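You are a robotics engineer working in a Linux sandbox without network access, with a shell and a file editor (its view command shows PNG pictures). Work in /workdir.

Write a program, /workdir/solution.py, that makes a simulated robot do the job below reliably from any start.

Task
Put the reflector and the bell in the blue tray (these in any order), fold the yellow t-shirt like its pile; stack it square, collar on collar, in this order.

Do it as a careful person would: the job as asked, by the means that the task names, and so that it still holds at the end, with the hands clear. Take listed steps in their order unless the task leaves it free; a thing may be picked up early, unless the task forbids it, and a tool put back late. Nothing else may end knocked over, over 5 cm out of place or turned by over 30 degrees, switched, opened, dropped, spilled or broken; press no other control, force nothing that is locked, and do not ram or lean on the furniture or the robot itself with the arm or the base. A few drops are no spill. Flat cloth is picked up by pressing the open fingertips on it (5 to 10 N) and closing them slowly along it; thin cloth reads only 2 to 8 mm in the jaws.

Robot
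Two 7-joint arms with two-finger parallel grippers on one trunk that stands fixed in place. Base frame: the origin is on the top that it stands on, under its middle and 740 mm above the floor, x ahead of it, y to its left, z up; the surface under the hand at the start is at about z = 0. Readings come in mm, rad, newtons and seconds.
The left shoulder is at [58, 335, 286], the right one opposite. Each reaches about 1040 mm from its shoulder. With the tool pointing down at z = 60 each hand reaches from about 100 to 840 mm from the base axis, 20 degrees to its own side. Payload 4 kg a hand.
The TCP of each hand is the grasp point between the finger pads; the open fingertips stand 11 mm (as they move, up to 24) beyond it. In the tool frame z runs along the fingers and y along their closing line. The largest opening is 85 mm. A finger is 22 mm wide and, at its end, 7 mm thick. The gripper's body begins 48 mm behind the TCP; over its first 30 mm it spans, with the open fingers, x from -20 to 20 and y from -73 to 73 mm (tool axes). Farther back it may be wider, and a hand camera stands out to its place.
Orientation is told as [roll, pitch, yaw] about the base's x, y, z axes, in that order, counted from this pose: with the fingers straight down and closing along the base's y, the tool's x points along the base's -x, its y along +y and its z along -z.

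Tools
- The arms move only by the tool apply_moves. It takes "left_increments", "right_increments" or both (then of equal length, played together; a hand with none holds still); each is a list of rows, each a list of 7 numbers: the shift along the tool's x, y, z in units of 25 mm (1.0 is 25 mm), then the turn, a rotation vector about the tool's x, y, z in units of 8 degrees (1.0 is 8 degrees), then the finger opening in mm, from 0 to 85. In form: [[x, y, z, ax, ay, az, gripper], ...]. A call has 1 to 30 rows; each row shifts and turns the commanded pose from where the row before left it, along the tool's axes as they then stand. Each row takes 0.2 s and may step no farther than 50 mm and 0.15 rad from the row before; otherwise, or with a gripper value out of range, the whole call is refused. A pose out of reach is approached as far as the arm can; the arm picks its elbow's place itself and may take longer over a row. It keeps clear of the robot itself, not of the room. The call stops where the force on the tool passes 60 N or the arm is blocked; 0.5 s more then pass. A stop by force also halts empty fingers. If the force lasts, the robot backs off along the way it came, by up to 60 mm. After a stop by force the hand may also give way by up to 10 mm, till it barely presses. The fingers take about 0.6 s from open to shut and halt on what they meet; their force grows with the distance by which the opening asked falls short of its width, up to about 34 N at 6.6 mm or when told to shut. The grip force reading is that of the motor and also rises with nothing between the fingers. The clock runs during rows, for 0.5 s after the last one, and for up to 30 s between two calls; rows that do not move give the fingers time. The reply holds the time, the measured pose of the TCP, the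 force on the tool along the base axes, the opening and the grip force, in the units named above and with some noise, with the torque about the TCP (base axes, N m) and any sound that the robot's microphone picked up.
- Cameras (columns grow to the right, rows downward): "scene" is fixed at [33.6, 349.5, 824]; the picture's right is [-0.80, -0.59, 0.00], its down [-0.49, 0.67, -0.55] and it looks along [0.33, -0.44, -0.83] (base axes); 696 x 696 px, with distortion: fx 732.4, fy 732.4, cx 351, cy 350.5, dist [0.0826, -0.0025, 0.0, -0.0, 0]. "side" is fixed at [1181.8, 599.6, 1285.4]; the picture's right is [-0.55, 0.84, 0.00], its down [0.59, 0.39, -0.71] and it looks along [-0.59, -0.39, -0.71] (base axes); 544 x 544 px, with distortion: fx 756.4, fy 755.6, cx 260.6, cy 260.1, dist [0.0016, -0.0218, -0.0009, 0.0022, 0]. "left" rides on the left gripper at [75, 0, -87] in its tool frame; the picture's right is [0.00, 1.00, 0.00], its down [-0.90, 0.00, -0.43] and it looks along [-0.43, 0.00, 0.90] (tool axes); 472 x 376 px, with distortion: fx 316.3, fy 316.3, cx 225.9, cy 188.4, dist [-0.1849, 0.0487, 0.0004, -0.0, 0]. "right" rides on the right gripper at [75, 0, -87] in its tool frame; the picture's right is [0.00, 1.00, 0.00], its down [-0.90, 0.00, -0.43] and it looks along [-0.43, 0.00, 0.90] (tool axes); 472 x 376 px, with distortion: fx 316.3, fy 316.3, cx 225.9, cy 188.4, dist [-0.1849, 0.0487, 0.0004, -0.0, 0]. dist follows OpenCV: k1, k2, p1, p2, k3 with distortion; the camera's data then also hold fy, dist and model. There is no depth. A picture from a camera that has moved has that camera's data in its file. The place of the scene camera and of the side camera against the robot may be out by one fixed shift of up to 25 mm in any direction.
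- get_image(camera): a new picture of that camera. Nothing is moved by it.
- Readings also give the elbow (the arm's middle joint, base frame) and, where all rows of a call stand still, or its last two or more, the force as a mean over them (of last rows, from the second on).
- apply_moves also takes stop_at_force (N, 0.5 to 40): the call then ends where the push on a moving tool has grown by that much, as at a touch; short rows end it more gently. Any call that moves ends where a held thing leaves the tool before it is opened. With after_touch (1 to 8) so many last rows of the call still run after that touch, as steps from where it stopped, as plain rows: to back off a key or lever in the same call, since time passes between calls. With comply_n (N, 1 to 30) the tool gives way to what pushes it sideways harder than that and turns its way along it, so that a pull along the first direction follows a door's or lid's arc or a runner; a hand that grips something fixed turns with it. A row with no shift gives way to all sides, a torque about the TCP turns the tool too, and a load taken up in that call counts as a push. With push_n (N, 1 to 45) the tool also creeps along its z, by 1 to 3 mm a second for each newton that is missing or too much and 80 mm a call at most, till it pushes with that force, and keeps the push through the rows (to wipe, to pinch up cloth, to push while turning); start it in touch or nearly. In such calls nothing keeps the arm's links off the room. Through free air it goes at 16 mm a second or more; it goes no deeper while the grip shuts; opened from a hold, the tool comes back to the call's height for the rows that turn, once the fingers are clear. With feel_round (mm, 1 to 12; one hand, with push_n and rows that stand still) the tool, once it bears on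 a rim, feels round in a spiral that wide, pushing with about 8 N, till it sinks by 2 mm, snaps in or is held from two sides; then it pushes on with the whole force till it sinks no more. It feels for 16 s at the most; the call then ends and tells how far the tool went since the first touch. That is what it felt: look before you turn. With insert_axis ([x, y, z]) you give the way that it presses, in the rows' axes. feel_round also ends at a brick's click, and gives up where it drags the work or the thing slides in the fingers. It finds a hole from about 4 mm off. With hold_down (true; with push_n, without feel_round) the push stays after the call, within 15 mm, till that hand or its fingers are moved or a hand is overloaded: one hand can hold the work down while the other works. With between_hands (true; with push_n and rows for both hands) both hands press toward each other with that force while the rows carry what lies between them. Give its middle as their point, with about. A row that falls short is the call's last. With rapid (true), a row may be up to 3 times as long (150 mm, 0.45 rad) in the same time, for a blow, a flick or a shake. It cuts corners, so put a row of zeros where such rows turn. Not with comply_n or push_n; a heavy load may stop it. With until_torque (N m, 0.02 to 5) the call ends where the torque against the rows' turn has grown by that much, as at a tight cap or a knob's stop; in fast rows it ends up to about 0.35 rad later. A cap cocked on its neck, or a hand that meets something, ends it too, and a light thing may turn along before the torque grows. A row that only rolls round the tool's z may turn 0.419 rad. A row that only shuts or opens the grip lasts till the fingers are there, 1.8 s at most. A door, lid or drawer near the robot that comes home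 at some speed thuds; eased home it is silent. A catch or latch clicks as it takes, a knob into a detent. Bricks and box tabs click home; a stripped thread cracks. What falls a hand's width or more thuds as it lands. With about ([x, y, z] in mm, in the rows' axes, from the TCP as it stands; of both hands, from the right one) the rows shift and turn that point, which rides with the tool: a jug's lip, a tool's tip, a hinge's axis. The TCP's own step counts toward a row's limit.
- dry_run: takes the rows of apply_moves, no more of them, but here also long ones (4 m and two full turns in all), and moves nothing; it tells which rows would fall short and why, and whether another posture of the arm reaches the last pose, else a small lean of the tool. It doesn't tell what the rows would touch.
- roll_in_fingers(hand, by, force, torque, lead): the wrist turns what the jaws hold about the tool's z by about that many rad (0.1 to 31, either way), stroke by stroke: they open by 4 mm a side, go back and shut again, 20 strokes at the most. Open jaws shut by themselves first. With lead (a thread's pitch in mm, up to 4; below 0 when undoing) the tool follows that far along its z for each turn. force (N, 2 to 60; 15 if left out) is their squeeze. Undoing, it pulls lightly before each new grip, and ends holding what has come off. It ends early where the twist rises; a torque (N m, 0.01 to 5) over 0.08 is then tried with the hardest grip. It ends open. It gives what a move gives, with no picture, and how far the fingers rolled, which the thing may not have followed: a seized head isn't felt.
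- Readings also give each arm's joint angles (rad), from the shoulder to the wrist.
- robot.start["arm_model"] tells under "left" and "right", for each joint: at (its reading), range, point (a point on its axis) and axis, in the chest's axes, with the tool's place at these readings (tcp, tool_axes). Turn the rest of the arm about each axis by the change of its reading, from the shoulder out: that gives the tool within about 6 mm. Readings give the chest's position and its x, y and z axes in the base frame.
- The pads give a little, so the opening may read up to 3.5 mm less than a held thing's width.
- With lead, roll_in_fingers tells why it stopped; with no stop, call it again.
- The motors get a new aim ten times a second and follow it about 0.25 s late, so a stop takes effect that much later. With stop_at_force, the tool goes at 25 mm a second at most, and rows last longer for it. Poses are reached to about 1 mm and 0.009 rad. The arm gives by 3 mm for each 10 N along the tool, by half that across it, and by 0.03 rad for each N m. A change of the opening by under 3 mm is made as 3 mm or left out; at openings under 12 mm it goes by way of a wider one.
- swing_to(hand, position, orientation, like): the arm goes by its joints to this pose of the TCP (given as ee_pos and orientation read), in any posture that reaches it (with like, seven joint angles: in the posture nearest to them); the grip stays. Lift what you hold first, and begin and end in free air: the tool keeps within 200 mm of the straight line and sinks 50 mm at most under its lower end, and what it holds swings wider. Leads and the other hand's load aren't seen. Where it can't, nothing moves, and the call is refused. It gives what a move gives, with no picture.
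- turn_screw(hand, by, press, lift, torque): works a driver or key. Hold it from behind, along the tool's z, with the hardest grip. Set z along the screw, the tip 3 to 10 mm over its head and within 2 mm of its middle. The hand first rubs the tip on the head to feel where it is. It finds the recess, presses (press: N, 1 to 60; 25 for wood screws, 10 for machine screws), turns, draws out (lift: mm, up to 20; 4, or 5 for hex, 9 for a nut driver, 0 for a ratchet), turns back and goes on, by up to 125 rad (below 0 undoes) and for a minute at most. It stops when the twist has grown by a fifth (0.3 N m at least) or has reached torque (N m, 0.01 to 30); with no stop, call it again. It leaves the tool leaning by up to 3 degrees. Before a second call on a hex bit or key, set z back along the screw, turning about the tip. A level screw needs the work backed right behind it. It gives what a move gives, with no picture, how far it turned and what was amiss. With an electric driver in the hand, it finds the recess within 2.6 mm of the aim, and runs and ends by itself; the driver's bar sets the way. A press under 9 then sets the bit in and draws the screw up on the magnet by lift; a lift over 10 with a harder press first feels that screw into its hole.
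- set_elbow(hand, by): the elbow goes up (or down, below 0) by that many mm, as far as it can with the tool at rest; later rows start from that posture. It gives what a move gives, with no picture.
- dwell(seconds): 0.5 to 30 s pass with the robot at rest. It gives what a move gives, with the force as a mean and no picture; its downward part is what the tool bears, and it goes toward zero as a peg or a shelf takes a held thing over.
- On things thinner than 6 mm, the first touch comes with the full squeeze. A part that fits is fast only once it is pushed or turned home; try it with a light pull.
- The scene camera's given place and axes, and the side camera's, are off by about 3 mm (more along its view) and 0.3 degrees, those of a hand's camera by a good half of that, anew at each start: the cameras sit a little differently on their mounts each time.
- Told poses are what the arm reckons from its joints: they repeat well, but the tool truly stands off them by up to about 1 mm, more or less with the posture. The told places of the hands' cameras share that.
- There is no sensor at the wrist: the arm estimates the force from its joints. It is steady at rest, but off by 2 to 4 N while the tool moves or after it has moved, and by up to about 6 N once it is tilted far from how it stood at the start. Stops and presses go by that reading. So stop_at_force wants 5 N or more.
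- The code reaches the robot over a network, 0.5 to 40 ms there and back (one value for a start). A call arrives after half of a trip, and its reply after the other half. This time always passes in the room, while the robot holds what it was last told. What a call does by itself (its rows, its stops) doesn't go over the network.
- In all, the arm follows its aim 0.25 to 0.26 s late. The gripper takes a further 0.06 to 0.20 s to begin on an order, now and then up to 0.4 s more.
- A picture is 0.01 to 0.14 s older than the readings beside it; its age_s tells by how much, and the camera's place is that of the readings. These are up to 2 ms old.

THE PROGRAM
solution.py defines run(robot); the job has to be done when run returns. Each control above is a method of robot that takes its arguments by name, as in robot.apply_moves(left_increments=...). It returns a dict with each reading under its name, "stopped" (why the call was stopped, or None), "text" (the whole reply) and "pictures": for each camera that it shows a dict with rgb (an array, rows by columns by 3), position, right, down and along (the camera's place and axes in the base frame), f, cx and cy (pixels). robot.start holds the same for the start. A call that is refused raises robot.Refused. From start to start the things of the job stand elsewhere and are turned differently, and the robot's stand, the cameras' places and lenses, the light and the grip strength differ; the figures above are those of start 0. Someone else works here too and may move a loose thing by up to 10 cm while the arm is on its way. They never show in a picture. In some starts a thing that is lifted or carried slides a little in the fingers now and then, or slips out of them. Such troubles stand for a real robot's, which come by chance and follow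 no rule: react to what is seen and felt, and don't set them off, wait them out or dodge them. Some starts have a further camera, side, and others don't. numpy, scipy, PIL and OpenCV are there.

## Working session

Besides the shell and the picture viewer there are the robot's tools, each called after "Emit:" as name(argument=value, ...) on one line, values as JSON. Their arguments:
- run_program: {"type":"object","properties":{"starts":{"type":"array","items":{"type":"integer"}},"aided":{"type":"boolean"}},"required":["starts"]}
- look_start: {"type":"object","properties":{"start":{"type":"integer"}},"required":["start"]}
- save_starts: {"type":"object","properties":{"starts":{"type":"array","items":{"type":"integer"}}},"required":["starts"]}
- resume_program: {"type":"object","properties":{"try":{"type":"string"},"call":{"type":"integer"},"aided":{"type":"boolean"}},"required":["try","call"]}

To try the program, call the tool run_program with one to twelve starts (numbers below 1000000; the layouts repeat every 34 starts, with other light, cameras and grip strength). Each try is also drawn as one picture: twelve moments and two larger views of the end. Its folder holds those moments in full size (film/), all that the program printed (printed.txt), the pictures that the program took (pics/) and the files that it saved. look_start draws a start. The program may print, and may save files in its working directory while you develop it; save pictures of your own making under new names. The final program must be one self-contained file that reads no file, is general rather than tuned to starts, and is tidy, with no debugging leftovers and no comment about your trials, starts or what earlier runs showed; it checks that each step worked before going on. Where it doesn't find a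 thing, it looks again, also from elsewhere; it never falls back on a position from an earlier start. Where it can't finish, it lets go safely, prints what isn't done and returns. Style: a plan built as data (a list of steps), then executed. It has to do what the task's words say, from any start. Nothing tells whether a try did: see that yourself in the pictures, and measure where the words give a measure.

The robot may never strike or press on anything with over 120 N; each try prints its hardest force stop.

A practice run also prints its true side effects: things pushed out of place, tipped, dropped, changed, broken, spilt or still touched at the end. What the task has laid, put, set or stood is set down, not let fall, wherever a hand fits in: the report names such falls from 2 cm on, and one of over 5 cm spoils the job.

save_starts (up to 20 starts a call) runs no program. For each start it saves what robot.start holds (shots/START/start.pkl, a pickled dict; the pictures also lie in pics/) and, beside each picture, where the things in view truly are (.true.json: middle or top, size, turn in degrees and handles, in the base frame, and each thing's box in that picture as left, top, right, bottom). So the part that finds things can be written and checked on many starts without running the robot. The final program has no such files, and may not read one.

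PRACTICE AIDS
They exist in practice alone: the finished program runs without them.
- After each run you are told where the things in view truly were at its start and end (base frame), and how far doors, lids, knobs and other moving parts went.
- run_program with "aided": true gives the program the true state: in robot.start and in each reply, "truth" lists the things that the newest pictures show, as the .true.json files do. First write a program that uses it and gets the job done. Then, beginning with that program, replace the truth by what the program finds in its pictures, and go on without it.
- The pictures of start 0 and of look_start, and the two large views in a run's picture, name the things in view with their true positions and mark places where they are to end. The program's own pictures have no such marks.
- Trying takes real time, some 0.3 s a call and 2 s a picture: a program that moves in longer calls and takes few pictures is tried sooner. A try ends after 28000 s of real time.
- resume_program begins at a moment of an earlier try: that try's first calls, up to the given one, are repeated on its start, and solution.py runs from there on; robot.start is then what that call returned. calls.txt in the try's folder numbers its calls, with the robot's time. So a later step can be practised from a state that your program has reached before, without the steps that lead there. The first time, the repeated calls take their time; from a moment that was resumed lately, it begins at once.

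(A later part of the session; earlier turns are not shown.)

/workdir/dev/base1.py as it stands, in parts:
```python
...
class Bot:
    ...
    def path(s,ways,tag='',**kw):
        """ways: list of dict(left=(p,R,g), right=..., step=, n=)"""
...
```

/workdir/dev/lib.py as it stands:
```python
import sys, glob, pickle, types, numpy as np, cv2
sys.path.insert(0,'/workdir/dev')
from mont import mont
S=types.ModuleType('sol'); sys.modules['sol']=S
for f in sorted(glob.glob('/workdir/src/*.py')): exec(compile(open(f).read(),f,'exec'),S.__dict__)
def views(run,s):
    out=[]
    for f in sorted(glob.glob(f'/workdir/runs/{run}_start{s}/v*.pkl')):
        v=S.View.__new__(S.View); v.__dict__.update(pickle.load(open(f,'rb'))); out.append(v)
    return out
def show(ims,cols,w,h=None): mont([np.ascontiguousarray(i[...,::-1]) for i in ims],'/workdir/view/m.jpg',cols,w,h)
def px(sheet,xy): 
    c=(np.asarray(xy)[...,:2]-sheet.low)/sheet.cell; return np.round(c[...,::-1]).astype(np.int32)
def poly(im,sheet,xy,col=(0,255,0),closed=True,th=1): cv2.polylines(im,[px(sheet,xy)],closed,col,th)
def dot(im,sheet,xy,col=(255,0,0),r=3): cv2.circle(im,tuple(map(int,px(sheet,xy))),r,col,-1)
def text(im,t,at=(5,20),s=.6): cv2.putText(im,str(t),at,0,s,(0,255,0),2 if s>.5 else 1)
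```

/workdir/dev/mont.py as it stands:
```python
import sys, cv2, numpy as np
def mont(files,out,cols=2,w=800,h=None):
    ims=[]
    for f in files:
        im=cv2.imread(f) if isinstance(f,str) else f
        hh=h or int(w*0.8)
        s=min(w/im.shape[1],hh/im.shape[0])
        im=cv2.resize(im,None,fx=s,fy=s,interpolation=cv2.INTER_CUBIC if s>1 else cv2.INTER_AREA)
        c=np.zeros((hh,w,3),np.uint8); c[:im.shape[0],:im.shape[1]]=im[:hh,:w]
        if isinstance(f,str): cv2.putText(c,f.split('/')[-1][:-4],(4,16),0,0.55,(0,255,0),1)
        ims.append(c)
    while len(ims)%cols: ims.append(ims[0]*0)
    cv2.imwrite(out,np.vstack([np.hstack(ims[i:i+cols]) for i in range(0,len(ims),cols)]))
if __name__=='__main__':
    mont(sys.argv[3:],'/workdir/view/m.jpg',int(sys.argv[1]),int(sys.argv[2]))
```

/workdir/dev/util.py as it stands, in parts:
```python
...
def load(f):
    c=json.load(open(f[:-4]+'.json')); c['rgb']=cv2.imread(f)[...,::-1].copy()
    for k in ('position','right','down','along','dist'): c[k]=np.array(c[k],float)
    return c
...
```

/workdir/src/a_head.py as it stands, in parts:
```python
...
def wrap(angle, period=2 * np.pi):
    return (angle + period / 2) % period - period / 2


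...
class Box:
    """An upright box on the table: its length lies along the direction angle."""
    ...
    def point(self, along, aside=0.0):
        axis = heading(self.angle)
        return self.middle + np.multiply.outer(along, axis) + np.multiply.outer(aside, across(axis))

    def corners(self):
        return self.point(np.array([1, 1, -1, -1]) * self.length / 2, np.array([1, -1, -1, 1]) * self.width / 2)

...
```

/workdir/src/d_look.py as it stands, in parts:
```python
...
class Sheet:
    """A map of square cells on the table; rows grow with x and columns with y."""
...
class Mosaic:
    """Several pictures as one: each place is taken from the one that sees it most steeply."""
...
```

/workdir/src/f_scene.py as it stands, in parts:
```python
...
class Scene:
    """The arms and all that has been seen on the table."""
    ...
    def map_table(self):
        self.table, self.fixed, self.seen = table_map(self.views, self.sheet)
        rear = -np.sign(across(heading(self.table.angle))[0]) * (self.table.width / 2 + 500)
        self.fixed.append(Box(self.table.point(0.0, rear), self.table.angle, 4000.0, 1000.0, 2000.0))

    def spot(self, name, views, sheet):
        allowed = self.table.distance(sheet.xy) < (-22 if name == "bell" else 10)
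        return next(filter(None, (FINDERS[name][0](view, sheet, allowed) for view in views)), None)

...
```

Emit:
run_program(starts=[35,44,50,61,62,63,64,65,66,67,58,45], aided=true)

```text
start 35: the program ran to its end; ended at 94 s after 46 calls; force stops 0; side effects: none; picture: runs/011_start35/film.png
truly, at the start (base frame, mm): reflector middle [384.0, -503.0, 12.0], turned 122.0 degrees; club tray top [444.0, -281.0, 4.0], turned 0.0 degrees; bell middle [561.0, -193.0, 18.0], turned 129.0 degrees; yellow t-shirt middle [393.0, -18.0, 32.0], its own corners (two of the hem, then the upper outer ends) [[470.0, 25.0, 2.0], [408.0, -15.0, 2.0], [312.0, 54.0, 1.0], [477.0, -64.0, 1.0]], the middle of its top edge [304.0, -31.0, 2.0], 21% lying open; blue tray middle [444.0, -281.0, 18.0], turned 0.0 degrees
truly, at the end (base frame, mm): reflector middle [445.0, -246.0, 16.0], turned 90.0 degrees; club tray top [444.0, -281.0, 4.0], turned 0.0 degrees; bell middle [443.0, -314.0, 22.0], turned 90.0 degrees; yellow t-shirt middle [393.0, -18.0, 32.0], its own corners (two of the hem, then the upper outer ends) [[470.0, 25.0, 2.0], [408.0, -15.0, 2.0], [312.0, 54.0, 1.0], [477.0, -64.0, 1.0]], the middle of its top edge [304.0, -31.0, 2.0], 21% lying open; blue tray middle [444.0, -281.0, 18.0], turned 0.0 degrees; folded yellow t-shirt middle [345.0, 354.0, 31.0], turned 87.0 degrees; folded yellow t-shirt middle [347.0, 365.0, 10.0], turned 85.0 degrees

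start 44: the program ran to its end; ended at 110 s after 60 calls; force stops 0; side effects: none; picture: runs/011_start44/film.png
truly, at the start (base frame, mm): reflector middle [482.0, -165.0, 12.0], turned 126.0 degrees; club tray top [315.0, -185.0, 4.0], turned 90.0 degrees; bell middle [427.0, -360.0, 18.0], turned 93.0 degrees; yellow t-shirt middle [396.0, 88.0, 32.0], its own corners (two of the hem, then the upper outer ends) [[473.0, 131.0, 2.0], [411.0, 91.0, 2.0], [314.0, 160.0, 1.0], [480.0, 43.0, 1.0]], the middle of its top edge [307.0, 74.0, 2.0], 21% lying open; blue tray middle [315.0, -185.0, 18.0], turned 90.0 degrees
truly, at the end (base frame, mm): reflector middle [275.0, -185.0, 16.0], turned -180.0 degrees; club tray top [315.0, -185.0, 4.0], turned 90.0 degrees; bell middle [341.0, -184.0, 22.0], turned 172.0 degrees; yellow t-shirt middle [396.0, 88.0, 32.0], its own corners (two of the hem, then the upper outer ends) [[473.0, 131.0, 2.0], [411.0, 91.0, 2.0], [314.0, 160.0, 1.0], [480.0, 43.0, 1.0]], the middle of its top edge [307.0, 74.0, 2.0], 21% lying open
SETBACK the bell is not in the fingers

start 50: the program ran to its end; ended at 91 s after 46 calls; force stops 0; side effects: none; picture: runs/011_start50/film.png
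truly, at the start (base frame, mm): reflector middle [380.0, -325.0, 12.0], turned -74.0 degrees; club tray top [315.0, -185.0, 4.0], turned 90.0 degrees; bell middle [508.0, -296.0, 18.0], turned 152.0 degrees; yellow t-shirt middle [340.0, 179.0, 32.0], its own corners (two of the hem, then the upper outer ends) [[427.0, 198.0, 2.0], [356.0, 177.0, 2.0], [283.0, 272.0, 1.0], [408.0, 111.0, 1.0]], the middle of its top edge [251.0, 192.0, 2.0], 21% lying open; blue tray middle [315.0, -185.0, 18.0], turned 90.0 degrees
truly, at the end (base frame, mm): reflector middle [351.0, -188.0, 16.0], turned 0.0 degrees; club tray top [315.0, -185.0, 4.0], turned 90.0 degrees; bell middle [268.0, -187.0, 22.0], turned -179.0 degrees; yellow t-shirt middle [340.0, 179.0, 32.0], its own corners (two of the hem, then the upper outer ends) [[427.0, 198.0, 2.0], [356.0, 177.0, 2.0], [283.0, 272.0, 1.0], [408.0, 111.0, 1.0]], the middle of its top edge [251.0, 192.0, 2.0], 21% lying open; folded yellow t-shirt middle [427.0, 536.0, 31.0], turned 96.0 degrees; folded yellow t-shirt middle [425.0, 541.0, 10.0], turned 93.0 degrees

start 61: the program ran to its end; ended at 88 s after 47 calls; force stops 0; side effects: none; picture: runs/011_start61/film.png
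truly, at the start (base frame, mm): reflector middle [464.0, -250.0, 12.0], turned -6.0 degrees; club tray top [265.0, -235.0, 4.0], turned 90.0 degrees; bell middle [438.0, -337.0, 18.0], turned 157.0 degrees; yellow t-shirt middle [395.0, 164.0, 32.0], its own corners (two of the hem, then the upper outer ends) [[481.0, 146.0, 2.0], [408.0, 156.0, 2.0], [380.0, 272.0, 1.0], [429.0, 74.0, 1.0]], the middle of its top edge [318.0, 211.0, 2.0], 21% lying open; blue tray middle [265.0, -235.0, 18.0], turned 90.0 degrees
truly, at the end (base frame, mm): reflector middle [229.0, -234.0, 16.0], turned 0.0 degrees; club tray top [265.0, -235.0, 4.0], turned 90.0 degrees; bell middle [296.0, -236.0, 22.0], turned -178.0 degrees; yellow t-shirt middle [395.0, 164.0, 32.0], its own corners (two of the hem, then the upper outer ends) [[481.0, 146.0, 2.0], [408.0, 156.0, 2.0], [380.0, 272.0, 1.0], [429.0, 74.0, 1.0]], the middle of its top edge [318.0, 211.0, 2.0], 21% lying open; folded yellow t-shirt middle [333.0, 403.0, 31.0], turned 93.0 degrees; folded yellow t-shirt middle [331.0, 410.0, 10.0], turned 91.0 degrees

start 62: the program ran to its end; ended at 84 s after 46 calls; force stops 0; side effects: none; picture: runs/011_start62/film.png
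truly, at the start (base frame, mm): reflector middle [363.0, -481.0, 12.0], turned -62.0 degrees; club tray top [215.0, -585.0, 4.0], turned 90.0 degrees; bell middle [406.0, -619.0, 18.0], turned -38.0 degrees; yellow t-shirt middle [320.0, -260.0, 32.0], its own corners (two of the hem, then the upper outer ends) [[405.0, -234.0, 2.0], [336.0, -260.0, 2.0], [256.0, -172.0, 1.0], [393.0, -322.0, 1.0]], the middle of its top edge [230.0, -255.0, 2.0], 21% lying open; blue tray middle [215.0, -585.0, 18.0], turned 90.0 degrees; folded yellow t-shirt middle [233.0, 83.0, 31.0], turned 107.0 degrees; folded yellow t-shirt middle [231.0, 86.0, 10.0], turned 104.0 degrees
truly, at the end (base frame, mm): reflector middle [176.0, -585.0, 16.0], turned 0.0 degrees; club tray top [215.0, -585.0, 4.0], turned 90.0 degrees; bell middle [258.0, -584.0, 22.0], turned -3.0 degrees; yellow t-shirt middle [320.0, -260.0, 32.0], its own corners (two of the hem, then the upper outer ends) [[405.0, -234.0, 2.0], [336.0, -260.0, 2.0], [256.0, -172.0, 1.0], [393.0, -322.0, 1.0]], the middle of its top edge [230.0, -255.0, 2.0], 21% lying open; blue tray middle [215.0, -585.0, 18.0], turned 90.0 degrees; folded yellow t-shirt middle [233.0, 83.0, 31.0], turned 107.0 degrees; folded yellow t-shirt middle [231.0, 86.0, 10.0], turned 104.0 degrees

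start 63: the program ran to its end; ended at 89 s after 46 calls; force stops 0; side effects: none; picture: runs/011_start63/film.png
truly, at the start (base frame, mm): reflector middle [452.0, 3.0, 12.0], turned 135.0 degrees; club tray top [265.0, -135.0, 4.0], turned 90.0 degrees; bell middle [433.0, -234.0, 18.0], turned 87.0 degrees; yellow t-shirt middle [380.0, 256.0, 32.0], its own corners (two of the hem, then the upper outer ends) [[467.0, 247.0, 2.0], [393.0, 249.0, 2.0], [354.0, 362.0, 1.0], [422.0, 170.0, 1.0]], the middle of its top edge [298.0, 296.0, 2.0], 21% lying open; blue tray middle [265.0, -135.0, 18.0], turned 90.0 degrees
truly, at the end (base frame, mm): reflector middle [227.0, -134.0, 16.0], turned 180.0 degrees; club tray top [265.0, -135.0, 4.0], turned 90.0 degrees; bell middle [310.0, -133.0, 22.0], turned -3.0 degrees; yellow t-shirt middle [380.0, 256.0, 32.0], its own corners (two of the hem, then the upper outer ends) [[467.0, 247.0, 2.0], [393.0, 249.0, 2.0], [354.0, 362.0, 1.0], [422.0, 170.0, 1.0]], the middle of its top edge [298.0, 296.0, 2.0], 21% lying open; folded yellow t-shirt middle [251.0, 539.0, 31.0], turned 84.0 degrees; folded yellow t-shirt middle [254.0, 553.0, 10.0], turned 81.0 degrees

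start 64: the program ran to its end; ended at 91 s after 47 calls; force stops 0; side effects: none; picture: runs/011_start64/film.png
truly, at the start (base frame, mm): reflector middle [494.0, -420.0, 12.0], turned -19.0 degrees; club tray top [265.0, -285.0, 4.0], turned 90.0 degrees; bell middle [324.0, -86.0, 18.0], turned 160.0 degrees; yellow t-shirt middle [404.0, 97.0, 32.0], its own corners (two of the hem, then the upper outer ends) [[490.0, 75.0, 2.0], [417.0, 89.0, 2.0], [394.0, 206.0, 1.0], [434.0, 6.0, 1.0]], the middle of its top edge [330.0, 148.0, 2.0], 21% lying open; blue tray middle [265.0, -285.0, 18.0], turned 90.0 degrees
truly, at the end (base frame, mm): reflector middle [226.0, -283.0, 16.0], turned 0.0 degrees; club tray top [265.0, -285.0, 4.0], turned 90.0 degrees; bell middle [300.0, -285.0, 22.0], turned -175.0 degrees; yellow t-shirt middle [404.0, 97.0, 32.0], its own corners (two of the hem, then the upper outer ends) [[490.0, 75.0, 2.0], [417.0, 89.0, 2.0], [394.0, 206.0, 1.0], [434.0, 6.0, 1.0]], the middle of its top edge [330.0, 148.0, 2.0], 21% lying open; folded yellow t-shirt middle [348.0, 398.0, 31.0], turned 96.0 degrees; pen pot middle [-150.0, -550.0, 49.0], turned 90.0 degrees; folded yellow t-shirt middle [346.0, 402.0, 10.0], turned 94.0 degrees

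start 65: the program ran to its end; ended at 86 s after 46 calls; force stops 0; side effects: none; picture: runs/011_start65/film.png
truly, at the start (base frame, mm): reflector middle [458.0, -107.0, 12.0], turned 53.0 degrees; club tray top [265.0, -135.0, 4.0], turned 90.0 degrees; bell middle [319.0, -285.0, 18.0], turned -49.0 degrees; yellow t-shirt middle [300.0, 219.0, 32.0], its own corners (two of the hem, then the upper outer ends) [[381.0, 253.0, 2.0], [315.0, 220.0, 2.0], [227.0, 299.0, 1.0], [379.0, 164.0, 1.0]], the middle of its top edge [210.0, 215.0, 2.0], 21% lying open; blue tray middle [265.0, -135.0, 18.0], turned 90.0 degrees
truly, at the end (base frame, mm): reflector middle [224.0, -135.0, 16.0], turned 0.0 degrees; club tray top [265.0, -135.0, 4.0], turned 90.0 degrees; bell middle [309.0, -135.0, 22.0], turned 0.0 degrees; yellow t-shirt middle [300.0, 219.0, 32.0], its own corners (two of the hem, then the upper outer ends) [[381.0, 253.0, 2.0], [315.0, 220.0, 2.0], [227.0, 299.0, 1.0], [379.0, 164.0, 1.0]], the middle of its top edge [210.0, 215.0, 2.0], 21% lying open; blue tray middle [265.0, -135.0, 18.0], turned 90.0 degrees; folded yellow t-shirt middle [276.0, 489.0, 31.0], turned 106.0 degrees

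start 66: the program ran to its end; ended at 126 s after 59 calls; force stops 0; side effects: none; picture: runs/011_start66/film.png
truly, at the start (base frame, mm): reflector middle [380.0, -439.0, 12.0], turned 178.0 degrees; club tray top [215.0, -485.0, 4.0], turned 90.0 degrees; bell middle [382.0, -571.0, 18.0], turned -122.0 degrees; yellow t-shirt middle [255.0, -143.0, 32.0], its own corners (two of the hem, then the upper outer ends) [[343.0, -135.0, 2.0], [270.0, -147.0, 2.0], [210.0, -44.0, 1.0], [314.0, -219.0, 1.0]], the middle of its top edge [168.0, -120.0, 2.0], 21% lying open; blue tray middle [215.0, -485.0, 18.0], turned 90.0 degrees; folded yellow t-shirt middle [321.0, 206.0, 31.0], turned 89.0 degrees
truly, at the end (base frame, mm): reflector middle [178.0, -487.0, 16.0], turned -180.0 degrees; club tray top [215.0, -485.0, 4.0], turned 90.0 degrees; bell middle [245.0, -487.0, 22.0], turned 177.0 degrees; yellow t-shirt middle [255.0, -143.0, 32.0], its own corners (two of the hem, then the upper outer ends) [[343.0, -135.0, 2.0], [270.0, -147.0, 2.0], [210.0, -44.0, 1.0], [314.0, -219.0, 1.0]], the middle of its top edge [168.0, -120.0, 2.0], 21% lying open; pen pot middle [-200.0, -750.0, 49.0], turned 90.0 degrees; folded yellow t-shirt middle [321.0, 206.0, 31.0], turned 89.0 degrees; folded yellow t-shirt middle [322.0, 216.0, 10.0], turned 86.0 degrees; blue tray middle [215.0, -485.0, 18.0], turned 90.0 degrees
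SETBACK the bell is not in the fingers

start 67: the program ran to its end; ended at 96 s after 47 calls; force stops 0; side effects: none; picture: runs/011_start67/film.png
truly, at the start (base frame, mm): reflector middle [350.0, -209.0, 12.0], turned 72.0 degrees; club tray top [215.0, -285.0, 4.0], turned 90.0 degrees; bell middle [404.0, -365.0, 18.0], turned -47.0 degrees; yellow t-shirt middle [301.0, -8.0, 32.0], its own corners (two of the hem, then the upper outer ends) [[388.0, 6.0, 2.0], [316.0, -11.0, 2.0], [249.0, 87.0, 1.0], [365.0, -79.0, 1.0]], the middle of its top edge [212.0, 9.0, 2.0], 21% lying open; blue tray middle [215.0, -285.0, 18.0], turned 90.0 degrees
truly, at the end (base frame, mm): reflector middle [252.0, -283.0, 16.0], turned 0.0 degrees; club tray top [215.0, -285.0, 4.0], turned 90.0 degrees; bell middle [181.0, -286.0, 22.0], turned -2.0 degrees; yellow t-shirt middle [301.0, -8.0, 32.0], its own corners (two of the hem, then the upper outer ends) [[388.0, 6.0, 2.0], [316.0, -11.0, 2.0], [249.0, 87.0, 1.0], [365.0, -79.0, 1.0]], the middle of its top edge [212.0, 9.0, 2.0], 21% lying open; folded yellow t-shirt middle [271.0, 327.0, 31.0], turned 104.0 degrees; folded yellow t-shirt middle [269.0, 329.0, 10.0], turned 102.0 degrees

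start 58: the program ran to its end; ended at 93 s after 46 calls; force stops 0; side effects: none; picture: runs/011_start58/film.png
truly, at the start (base frame, mm): reflector middle [445.0, -173.0, 12.0], turned -47.0 degrees; club tray top [299.0, -207.0, 4.0], turned -157.0 degrees; bell middle [332.0, -14.0, 18.0], turned 18.0 degrees; yellow t-shirt middle [287.0, 139.0, 32.0], its own corners (two of the hem, then the upper outer ends) [[370.0, 111.0, 2.0], [298.0, 130.0, 2.0], [285.0, 248.0, 1.0], [309.0, 46.0, 1.0]], the middle of its top edge [216.0, 196.0, 2.0], 21% lying open; blue tray middle [299.0, -207.0, 18.0], turned -157.0 degrees; folded yellow t-shirt middle [283.0, 437.0, 31.0], turned 82.0 degrees; folded yellow t-shirt middle [286.0, 451.0, 10.0], turned 80.0 degrees
truly, at the end (base frame, mm): reflector middle [282.0, -170.0, 16.0], turned -66.0 degrees; club tray top [299.0, -207.0, 4.0], turned -157.0 degrees; bell middle [320.0, -245.0, 22.0], turned -28.0 degrees; yellow t-shirt middle [287.0, 139.0, 32.0], its own corners (two of the hem, then the upper outer ends) [[370.0, 111.0, 2.0], [298.0, 130.0, 2.0], [285.0, 248.0, 1.0], [309.0, 46.0, 1.0]], the middle of its top edge [216.0, 196.0, 2.0], 21% lying open; folded yellow t-shirt middle [283.0, 437.0, 31.0], turned 82.0 degrees; folded yellow t-shirt middle [286.0, 451.0, 10.0], turned 80.0 degrees

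start 45: the program ran to its end; ended at 88 s after 52 calls; force stops 0; side effects: none; picture: runs/011_start45/film.png
truly, at the start (base frame, mm): reflector middle [711.0, -310.0, 12.0], turned -25.0 degrees; club tray top [680.0, -453.0, 4.0], turned 34.0 degrees; bell middle [789.0, -356.0, 18.0], turned 86.0 degrees; yellow t-shirt middle [463.0, -279.0, 32.0], its own corners (two of the hem, then the upper outer ends) [[539.0, -234.0, 2.0], [478.0, -276.0, 2.0], [380.0, -209.0, 1.0], [549.0, -323.0, 1.0]], the middle of its top edge [375.0, -296.0, 2.0], 21% lying open; blue tray middle [680.0, -453.0, 18.0], turned 34.0 degrees; folded yellow t-shirt middle [251.0, -72.0, 31.0], turned 136.0 degrees; folded yellow t-shirt middle [245.0, -65.0, 10.0], turned 133.0 degrees
truly, at the end (base frame, mm): reflector middle [658.0, -421.0, 16.0], turned 35.0 degrees; club tray top [680.0, -453.0, 4.0], turned 34.0 degrees; bell middle [699.0, -478.0, 22.0], turned 100.0 degrees; yellow t-shirt middle [463.0, -279.0, 32.0], its own corners (two of the hem, then the upper outer ends) [[539.0, -234.0, 2.0], [478.0, -276.0, 2.0], [380.0, -209.0, 1.0], [549.0, -323.0, 1.0]], the middle of its top edge [375.0, -296.0, 2.0], 21% lying open; blue tray middle [680.0, -453.0, 18.0], turned 34.0 degrees; folded yellow t-shirt middle [251.0, -72.0, 31.0], turned 136.0 degrees; folded yellow t-shirt middle [245.0, -65.0, 10.0], turned 133.0 degrees
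```

```bash
cd /workdir && cat > dev/geo.py <<'E'
from lib import *
import re
G={}
for d in sorted(glob.glob('/workdir/runs/009_*')+glob.glob('/workdir/runs/010_*')+glob.glob('/workdir/runs/011_*')):
    run,s=re.match(r'.*/(\d+)_start(\d+)',d).groups(); L=int(s)%34
    V=views(run,s); n=6 if run=='009' else 5
    sc=S.Scene.__new__(S.Scene); sc.sheet=S.Sheet((-250,-1150),(1050,1150),3.5); sc.views=V[:n]; sc.things={}
    sc.map_table()
    T=V[-1].truth
    t=T['blue tray']; tray=S.Box(np.array(t['centre'][:2]),np.radians(t['yaw']+90),170,130,35)
    pile=sc.spot('pile',[S.Mosaic(sc.views),*sc.views],sc.sheet)
    o=np.array(T['yellow t-shirt']['own_corners'])[:,:2]
    G[L]=dict(table=sc.table.__dict__,fixed=[b.__dict__ for b in sc.fixed],tray=tray.__dict__,pile=pile.__dict__,cuffs=o[2:],heap=np.array(T['yellow t-shirt']['centre'][:2]),run=(run,s))
pickle.dump(G,open('/workdir/dev/geo.pkl','wb')); print(sorted(G))
E
python3 dev/geo.py; cat >> dev/lib.py <<'E'
def geo(L):
    g=pickle.load(open('/workdir/dev/geo.pkl','rb'))[L]
    sc=types.SimpleNamespace(table=S.Box(**g['table']),fixed=[S.Box(**b) for b in g['fixed']],things={k:S.Box(**g[k]) for k in ('tray','pile')},cuffs=g['cuffs'],heap=g['heap'])
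    sc.arms=types.SimpleNamespace(boxes=sc.fixed+list(sc.things.values())); return sc
def draw(sc,L=''):
    sh=S.Sheet((-200,-900),(1000,900),5.); im=np.zeros(sh.shape+(3,),np.uint8)
    cv2.fillPoly(im,[px(sh,sc.table.corners())],(110,75,50))
    for b in sc.fixed: poly(im,sh,b.corners(),(255,255,255))
    cv2.fillPoly(im,[px(sh,sc.things['tray'].corners())],(0,60,200)); cv2.fillPoly(im,[px(sh,sc.things['pile'].corners())],(200,170,0))
    dot(im,sh,sc.things['pile'].point(100),(0,0,0))
    for c in ((0,0),(60,330),(60,-330)): dot(im,sh,c,(200,200,200),10)
    poly(im,sh,sc.cuffs,(255,0,255),False); text(im,L); return im,sh
E
cat > dev/t.py <<'E'
from lib import *
show([draw(geo(L),L)[0] for L in range(34)],6,360,240)
E
python3 dev/t.py
```

```text
[0, 1, 2, 3, 4, 5, 6, 7, 8, 9, 10, 11, 12, 13, 14, 15, 16, 17, 18, 19, 20, 21, 22, 23, 24, 25, 26, 27, 28, 29, 30, 31, 32, 33]
```

View /workdir/view/m.jpg

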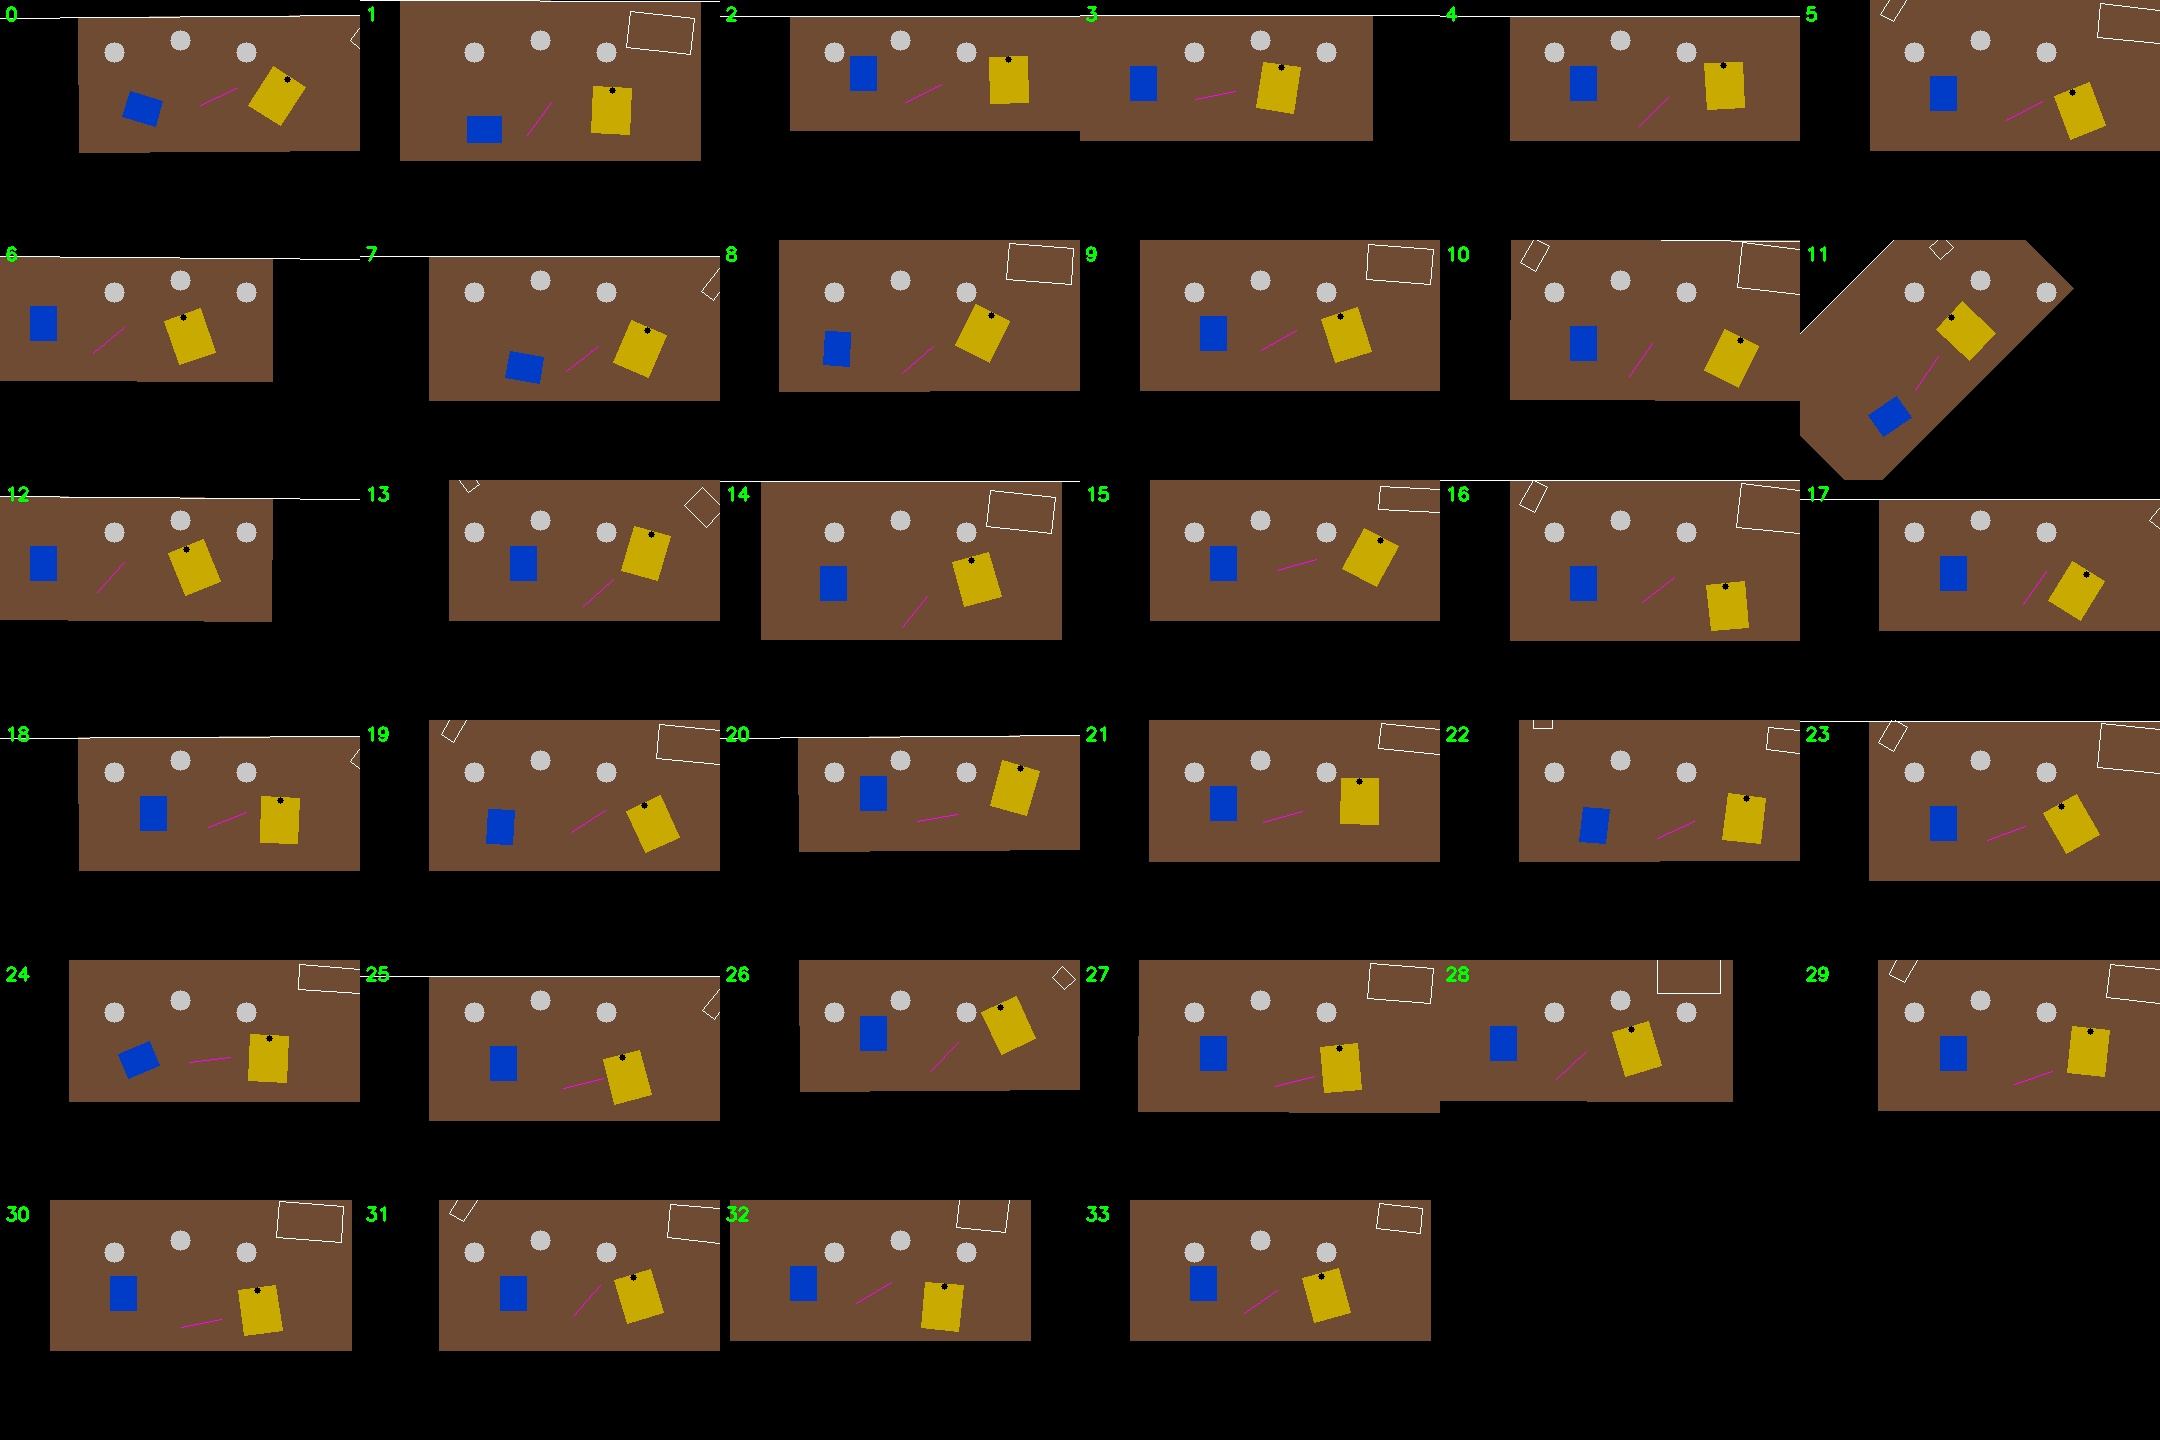

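```bash
cd /workdir && sed -n '/MARK heap/,$p' runs/008_start50/log.txt | cut -c1-420
```

```text
MARK heap 22 {'name': 'yellow t-shirt', 'centre': [340.0, 179.0, 32.0], 'corners': [[229.0, 189.0, 2.0], [426.0, 90.0, 3.0], [446.0, 190.0, 10.0], [282.0, 290.0, 11.0]], 'top_z': 110.0, 'own_corners': [[427.0, 198.0, 2.0], [356.0, 177.0, 2.0], [283.0, 272.0, 1.0], [408.0, 111.0, 1.0]], 'lies_open': 0.21, 'neck': [251.0, 192.0, 2.0]}
cuffs cost [np.float64(2.5)] {'left': [158.0, -14.0, 6.0], 'right': [-52.0, -5.0, 6.0]}
apply_moves t 60.0 real 7 None [('l', [285.2, 272.3, 135.4], [-0.2, 0.3, 0.6], 35.6), ('r', [418.9, 97.7, 96.4], [0.2, 1.6, 2.7], 36.4)] elb 32.0 126.0
apply_moves t 60.7 real 2 None [('l', [284.6, 272.4, 96.5], [0.2, 0.3, 0.1], 35.6), ('r', [418.9, 97.8, 96.4], [0.1, 1.7, 2.6], 36.4)] elb 36.0 126.0
apply_moves t 83.0 real 256 None [('l', [287.6, 272.9, 27.7], [-0.9, -0.5, 5.3], 2.3), ('r', [418.9, 97.4, 26.2], [-1.2, 0.3, 0.2], 2.3)] elb 35.0 127.0
widths [2.3, 2.3]
apply_moves t 86.3 real 51 None [('l', [561.4, 355.8, 365.0], [-1.7, -0.2, 1.8], 2.3), ('r', [560.9, -53.4, 364.2], [-1.3, 0.3, 2.0], 2.3)] elb 34.0 68.0
MARK cuffs_mid 27 {'name': 'yellow t-shirt', 'centre': [576.0, 159.0, 212.0], 'corners': [[560.0, -61.0, 345.0], [589.0, -38.0, 282.0], [616.0, 307.0, 33.0], [548.0, 365.0, 313.0]], 'top_z': 356.0, 'own_corners': [[585.0, 6.0, 26.0], [606.0, 311.0, 33.0], [569.0, 358.0, 334.0], [562.0, -48.0, 323.0]], 'lies_open': 0.24, 'neck': [524.0, 174.0, 208.0]}
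apply_moves t 91.2 real 40 None [('l', [208.0, 348.5, 113.9], [-1.2, 0.5, -0.1], 40.3), ('r', [200.2, -43.1, 119.2], [-0.2, 1.0, 0.7], 40.3)] elb 28.0 88.0
apply_moves t 97.9 real 9 None [('l', [524.0, 370.6, 286.2], [0.0, 0.2, 0.7], 85.1), ('r', [511.3, -166.8, 264.5], [0.8, 0.9, 2.0], 40.3)] elb 2.0 31.0
apply_moves t 101.8 real 5 None [('l', [370.8, 105.3, 444.2], [0.5, -0.5, 1.9], 85.1), ('r', [511.1, -166.6, 264.6], [0.8, 1.0, 1.8], 40.3)] elb 36.0 31.0
MARK up 31 {'name': 'yellow t-shirt', 'centre': [324.0, 163.0, 10.0], 'corners': [[212.0, 375.0, 14.0], [199.0, -58.0, 18.0], [517.0, 8.0, 10.0], [506.0, 319.0, 3.0]], 'top_z': 43.0, 'own_corners': [[517.0, 8.0, 10.0], [502.0, 316.0, 13.0], [225.0, 372.0, 14.0], [221.0, -53.0, 1.0]], 'lies_open': 0.68, 'neck': [281.0, 175.0, 2.0]}
hem cost [np.float64(2.1)] {'left': [123.0, -0.0, 0.0], 'right': [-87.0, 0.0, 0.0]}
apply_moves t 105.6 real 4 None [('l', [502.1, 315.5, 96.8], [-0.8, -0.4, 2.5], 36.4), ('r', [517.5, 7.9, 96.7], [-0.4, 1.5, 1.9], 36.4)] elb 20.0 83.0
apply_moves t 109.7 real 38 None [('l', [502.7, 315.4, 26.3], [-1.5, -0.5, 4.3], 2.3), ('r', [516.9, 7.9, 26.6], [-0.8, 1.9, 4.7], 1.6)] elb 21.0 85.0
widths [2.3, 1.6]
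apply_moves t 113.0 real 36 None [('l', [638.1, 309.2, 453.7], [-2.1, -0.2, 1.3], 2.3), ('r', [633.4, -5.2, 451.3], [-0.5, -0.2, 2.4], 1.6)] elb 14.0 63.0
MARK hem_mid 35 {'name': 'yellow t-shirt', 'centre': [660.0, 170.0, 220.0], 'corners': [[635.0, 326.0, 424.0], [640.0, 2.0, 438.0], [719.0, -15.0, 98.0], [725.0, 341.0, 103.0]], 'top_z': 446.0, 'own_corners': [[644.0, 1.0, 429.0], [642.0, 309.0, 441.0], [714.0, 341.0, 97.0], [710.0, -15.0, 93.0]], 'lies_open': 0.15, 'neck': [683.0, 181.0, 21.0]}
apply_moves t 118.3 real 50 None [('l', [172.4, 297.0, 113.2], [-1.2, 1.2, 0.3], 40.3), ('r', [165.2, 6.1, 117.7], [0.7, 0.3, -1.1], 39.6)] elb 36.0 89.0
apply_moves t 122.0 real 7 None [('l', [532.9, 414.0, 263.9], [-0.5, -0.1, 1.7], 40.3), ('r', [422.0, 90.0, 441.7], [-1.3, -1.1, 0.8], 84.8)] elb 15.0 84.0
MARK flat 38 {'name': 'yellow t-shirt', 'centre': [372.0, 181.0, 5.0], 'corners': [[146.0, 315.0, 3.0], [154.0, 17.0, 11.0], [490.0, -57.0, 8.0], [482.0, 399.0, 2.0]], 'top_z': 41.0, 'own_corners': [[161.0, 19.0, 18.0], [155.0, 314.0, 8.0], [486.0, 388.0, 6.0], [497.0, -49.0, 9.0]], 'lies_open': 0.93, 'neck': [572.0, 199.0, 2.0]}
local [array([  -9., -147.]), array([  9., 147.]), array([344., 195.]), array([ 321., -241.])] [415.  -0.]
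side1 cost [np.float64(4.2), np.float64(0.8)] {'left': [184.0, -7.0, -1.0], 'right': [-191.0, -22.0, 4.0]}
apply_moves t 129.1 real 7 None [('l', [102.8, 809.5, 261.8], [0.5, -0.6, 1.3], 36.4), ('r', [216.6, 282.0, 217.2], [-0.8, 1.3, 1.2], 36.4)] elb 74.0 44.0
apply_moves t 134.0 real 6 None [('l', [489.6, 388.3, 96.1], [-0.2, 0.7, 1.1], 36.4), ('r', [164.9, 311.8, 96.7], [-1.0, 0.5, 0.8], 36.0)] elb 15.0 35.0
apply_moves t 156.3 real 209 None [('l', [489.7, 388.2, 26.9], [0.4, -0.4, 2.9], 2.0), ('r', [164.5, 312.2, 27.6], [-0.7, 2.2, 3.2], 2.9)] elb 19.0 37.0
widths [2.0, 2.9]
apply_moves t 160.6 real 35 None [('l', [503.4, 178.7, 121.4], [-0.7, -0.4, 1.5], 30.1), ('r', [169.7, 198.9, 120.8], [-0.8, 1.7, 0.1], 29.5)] elb 17.0 38.0
apply_moves t 163.6 real 3 None [('l', [538.3, 288.7, 264.1], [0.4, -1.1, 1.1], 30.1), ('r', [293.7, 122.7, 511.8], [2.0, -0.4, 2.4], 85.1)] elb 13.0 21.0
MARK side1 44 {'name': 'yellow t-shirt', 'centre': [371.0, 156.0, 6.0], 'corners': [[140.0, 242.0, 15.0], [148.0, 25.0, 10.0], [490.0, -50.0, 9.0], [575.0, 249.0, 2.0]], 'top_z': 44.0, 'own_corners': [[155.0, 27.0, 18.0], [162.0, 209.0, 26.0], [487.0, 162.0, 17.0], [490.0, -50.0, 9.0]], 'lies_open': 0.73, 'neck': [572.0, 197.0, 2.0]}
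side-1 cost [np.float64(2.4), np.float64(0.3)] {'left': [184.0, 0.0, -0.0], 'right': [-176.0, -15.0, -1.0]}
apply_moves t 167.0 real 4 None [('l', [491.4, -49.9, 95.7], [-0.5, 0.1, 0.7], 36.0), ('r', [159.5, 28.1, 96.3], [-1.3, 1.4, 0.6], 36.4)] elb 16.0 41.0
apply_moves t 170.9 real 36 None [('l', [490.5, -50.3, 26.5], [-2.1, 0.4, 4.6], 2.0), ('r', [161.5, 27.7, 28.1], [-0.7, 0.9, 3.2], 2.3)] elb 17.0 48.0
widths [2.0, 2.3]
apply_moves t 175.8 real 51 None [('l', [469.0, 252.3, 121.0], [-1.7, 0.1, 2.3], 30.1), ('r', [148.0, 123.8, 121.6], [-0.6, 0.1, 0.1], 30.4)] elb 13.0 4.0
apply_moves t 178.9 real 5 None [('l', [537.0, 288.4, 263.5], [0.3, 0.5, 1.2], 30.1), ('r', [296.0, 121.0, 512.0], [0.7, -1.3, 2.1], 84.8)] elb 9.0 6.0
MARK side-1 49 {'name': 'yellow t-shirt', 'centre': [367.0, 184.0, 9.0], 'corners': [[137.0, 228.0, 15.0], [142.0, 76.0, 11.0], [579.0, 137.0, 2.0], [574.0, 244.0, 2.0]], 'top_z': 38.0, 'own_corners': [[143.0, 139.0, 21.0], [160.0, 194.0, 24.0], [485.0, 163.0, 16.0], [458.0, 251.0, 24.0]], 'lies_open': 0.49, 'neck': [570.0, 189.0, 2.0]}
half cost [np.float64(3.7)] {'left': [199.0, -35.0, -13.0], 'right': [-71.0, 0.0, 0.0]}
apply_moves t 182.5 real 4 None [('l', [164.7, 240.2, 96.1], [0.0, -0.4, 0.4], 45.2), ('r', [163.8, 96.3, 98.4], [-0.3, -0.6, 1.9], 44.8)] elb 9.0 47.0
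apply_moves t 183.9 real 7 None [('l', [167.9, 241.3, 27.6], [1.2, -0.6, 3.0], 45.2), ('r', [163.5, 97.1, 27.8], [-0.3, 0.1, 2.6], 44.8)] elb 1.0 42.0
apply_moves t 193.2 real 124 None [('l', [166.2, 239.7, 27.3], [0.8, -2.8, 8.6], 3.2), ('r', [164.0, 99.3, 27.7], [-0.1, 2.2, 7.6], 4.9)] elb 2.0 43.0
widths [3.2, 4.9]
apply_moves t 198.1 real 53 None [('l', [569.6, 273.0, 128.2], [-0.2, -0.9, 1.7], 30.1), ('r', [574.2, 122.5, 126.2], [0.2, 0.8, 1.7], 30.1)] elb 19.0 41.0
apply_moves t 201.6 real 6 None [('l', [477.1, 191.3, 301.7], [-0.5, 0.9, 1.2], 85.1), ('r', [511.0, -168.8, 260.3], [-1.8, 1.8, 1.6], 30.1)] elb 9.0 2.0
MARK half 55 {'name': 'yellow t-shirt', 'centre': [474.0, 194.0, 15.0], 'corners': [[388.0, 272.0, 15.0], [401.0, 103.0, 32.0], [609.0, 117.0, 9.0], [572.0, 280.0, 20.0]], 'top_z': 41.0, 'own_corners': [[623.0, 163.0, 10.0], [586.0, 235.0, 2.0], [477.0, 159.0, 11.0], [456.0, 251.0, 21.0]], 'lies_open': 0.26, 'neck': [557.0, 186.0, 2.0]}
stack cost [np.float64(0.1), np.float64(10.3)] {'left': [94.0, -1.0, 7.0]}
apply_moves t 205.7 real 5 None [('l', [415.4, 184.9, 103.8], [-0.3, 0.9, 0.6], 50.4), ('r', [511.3, -168.3, 260.3], [-1.7, 1.7, 1.6], 30.1)] elb 19.0 2.0
apply_moves t 207.1 real 12 None [('l', [418.1, 183.7, 37.3], [-1.8, -0.3, 2.6], 50.4), ('r', [511.3, -168.3, 260.2], [-1.6, 1.7, 1.9], 30.1)] elb 16.0 2.0
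apply_moves t 211.5 real 75 None [('l', [418.2, 184.2, 33.4], [-1.7, 0.3, 6.8], 10.1), ('r', [511.3, -168.3, 260.2], [-1.9, 1.6, 1.7], 30.1)] elb 17.0 2.0
widths [10.1]
apply_moves t 216.2 real 56 None [('l', [317.4, 525.7, 299.7], [-0.9, 0.1, 1.6], 9.5), ('r', [511.3, -168.2, 260.3], [-1.8, 1.8, 1.7], 30.1)] elb 8.0 2.0
MARK stack_mid 60 {'name': 'yellow t-shirt', 'centre': [322.0, 528.0, 223.0], 'corners': [[266.0, 593.0, 275.0], [291.0, 449.0, 272.0], [369.0, 459.0, 107.0], [387.0, 600.0, 101.0]], 'top_z': 301.0, 'own_corners': [[341.0, 486.0, 77.0], [336.0, 558.0, 103.0], [312.0, 491.0, 225.0], [318.0, 583.0, 237.0]], 'lies_open': 0.11, 'neck': [290.0, 514.0, 136.0]}
apply_moves t 220.1 real 65 None [('l', [518.3, 545.8, 154.0], [-0.1, -0.4, -0.1], 29.5), ('r', [511.3, -168.3, 260.1], [-1.6, 1.8, 1.8], 30.1)] elb 13.0 2.0
apply_moves t 222.4 real 13 None [('l', [425.1, 541.0, 300.9], [-0.7, -0.4, 1.3], 85.1), ('r', [511.3, -168.3, 260.2], [-1.4, 1.9, 2.0], 30.1)] elb 8.0 2.0
MARK end 63 {'name': 'yellow t-shirt', 'centre': [536.0, 542.0, 38.0], 'corners': [[420.0, 621.0, 51.0], [396.0, 450.0, 57.0], [614.0, 460.0, 14.0], [615.0, 625.0, 5.0]], 'top_z': 80.0, 'own_corners': [[395.0, 480.0, 56.0], [432.0, 577.0, 59.0], [530.0, 506.0, 55.0], [550.0, 605.0, 30.0]], 'lies_open': 0.25, 'neck': [446.0, 522.0, 55.0]}
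```

```bash
cd /workdir && python3 - <<'E'
import pickle
G=pickle.load(open('dev/geo.pkl','rb'))
import sys; sys.path.insert(0,'dev')
from lib import *
for L in range(34):
    sc=geo(L); c=sc.table.corners(); p=sc.things['pile']; t=sc.things['tray']
    print(L,'edge',round(np.sort(c[:,0])[2:].mean()),'tray',np.round(t.middle),'pile',np.round(p.middle),round(np.degrees(S.wrap(p.angle-np.pi))),'gap',round(p.corners()[:,1].min()-t.corners()[:,1].max()),'yc',round((p.corners()[:,1].min()+t.corners()[:,1].max())/2))
E
```

```text
0 edge 553 tray [ 343. -188.] pile [279. 481.] -33 gap 428 yc 126
1 edge 600 tray [ 444. -281.] pile [349. 355.] -3 gap 452 yc 30
2 edge 450 tray [ 165. -185.] pile [197. 544.] 1 gap 567 yc 163
3 edge 502 tray [ 215. -585.] pile [236.  90.] -9 gap 499 yc -271
4 edge 499 tray [ 215. -185.] pile [227. 522.] 3 gap 542 yc 151
5 edge 548 tray [ 265. -185.] pile [352. 497.] 21 gap 488 yc 124
6 edge 503 tray [ 215. -685.] pile [281.  48.] 19 gap 541 yc -349
7 edge 600 tray [435. -78.] pile [344. 497.] -23 gap 348 yc 191
8 edge 550 tray [ 341. -317.] pile [266. 411.] -26 gap 524 yc 14
9 edge 548 tray [ 265. -235.] pile [275. 429.] 17 gap 475 yc 67
10 edge 599 tray [ 315. -185.] pile [390. 555.] -26 gap 540 yc 150
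11 edge 805 tray [ 680. -453.] pile [254. -71.] 46 gap 127 yc -283
12 edge 500 tray [ 215. -685.] pile [235.  70.] 23 gap 559 yc -340
13 edge 502 tray [215. -85.] pile [165. 528.] -16 gap 425 yc 192
14 edge 597 tray [ 315. -335.] pile [295. 381.] 16 gap 529 yc -5
15 edge 502 tray [ 215. -185.] pile [185. 550.] -29 gap 532 yc 146
16 edge 600 tray [ 315. -185.] pile [428. 536.] 6 gap 550 yc 155
17 edge 551 tray [ 265. -135.] pile [353. 479.] -32 gap 408 yc 134
18 edge 550 tray [ 265. -135.] pile [300. 496.] -2 gap 468 yc 164
19 edge 552 tray [ 333. -199.] pile [318. 562.] 25 gap 558 yc 150
20 edge 452 tray [ 165. -135.] pile [138. 572.] -16 gap 520 yc 190
21 edge 506 tray [ 215. -185.] pile [203. 496.] 0 gap 521 yc 140
22 edge 502 tray [ 325. -130.] pile [291. 619.] -7 gap 568 yc 228
23 edge 600 tray [ 315. -185.] pile [318. 455.] 30 gap 436 yc 98
24 edge 506 tray [ 299. -207.] pile [290. 440.] -3 gap 443 yc 118
25 edge 600 tray [ 315. -185.] pile [383. 434.] 14 gap 434 yc 97
26 edge 449 tray [ 165. -135.] pile [125. 541.] 25 gap 477 yc 169
27 edge 556 tray [ 265. -235.] pile [339. 403.] 5 gap 469 yc 64
28 edge 504 tray [ 215. -585.] pile [242.  83.] 17 gap 479 yc -281
29 edge 551 tray [ 265. -135.] pile [255. 540.] -6 gap 504 yc 182
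30 edge 548 tray [ 265. -285.] pile [350. 399.] 8 gap 510 yc 35
31 edge 552 tray [ 265. -135.] pile [280. 494.] 17 gap 440 yc 150
32 edge 502 tray [ 215. -485.] pile [331. 210.] -6 gap 524 yc -158
33 edge 499 tray [ 215. -285.] pile [276. 330.] 15 gap 429 yc -6
```

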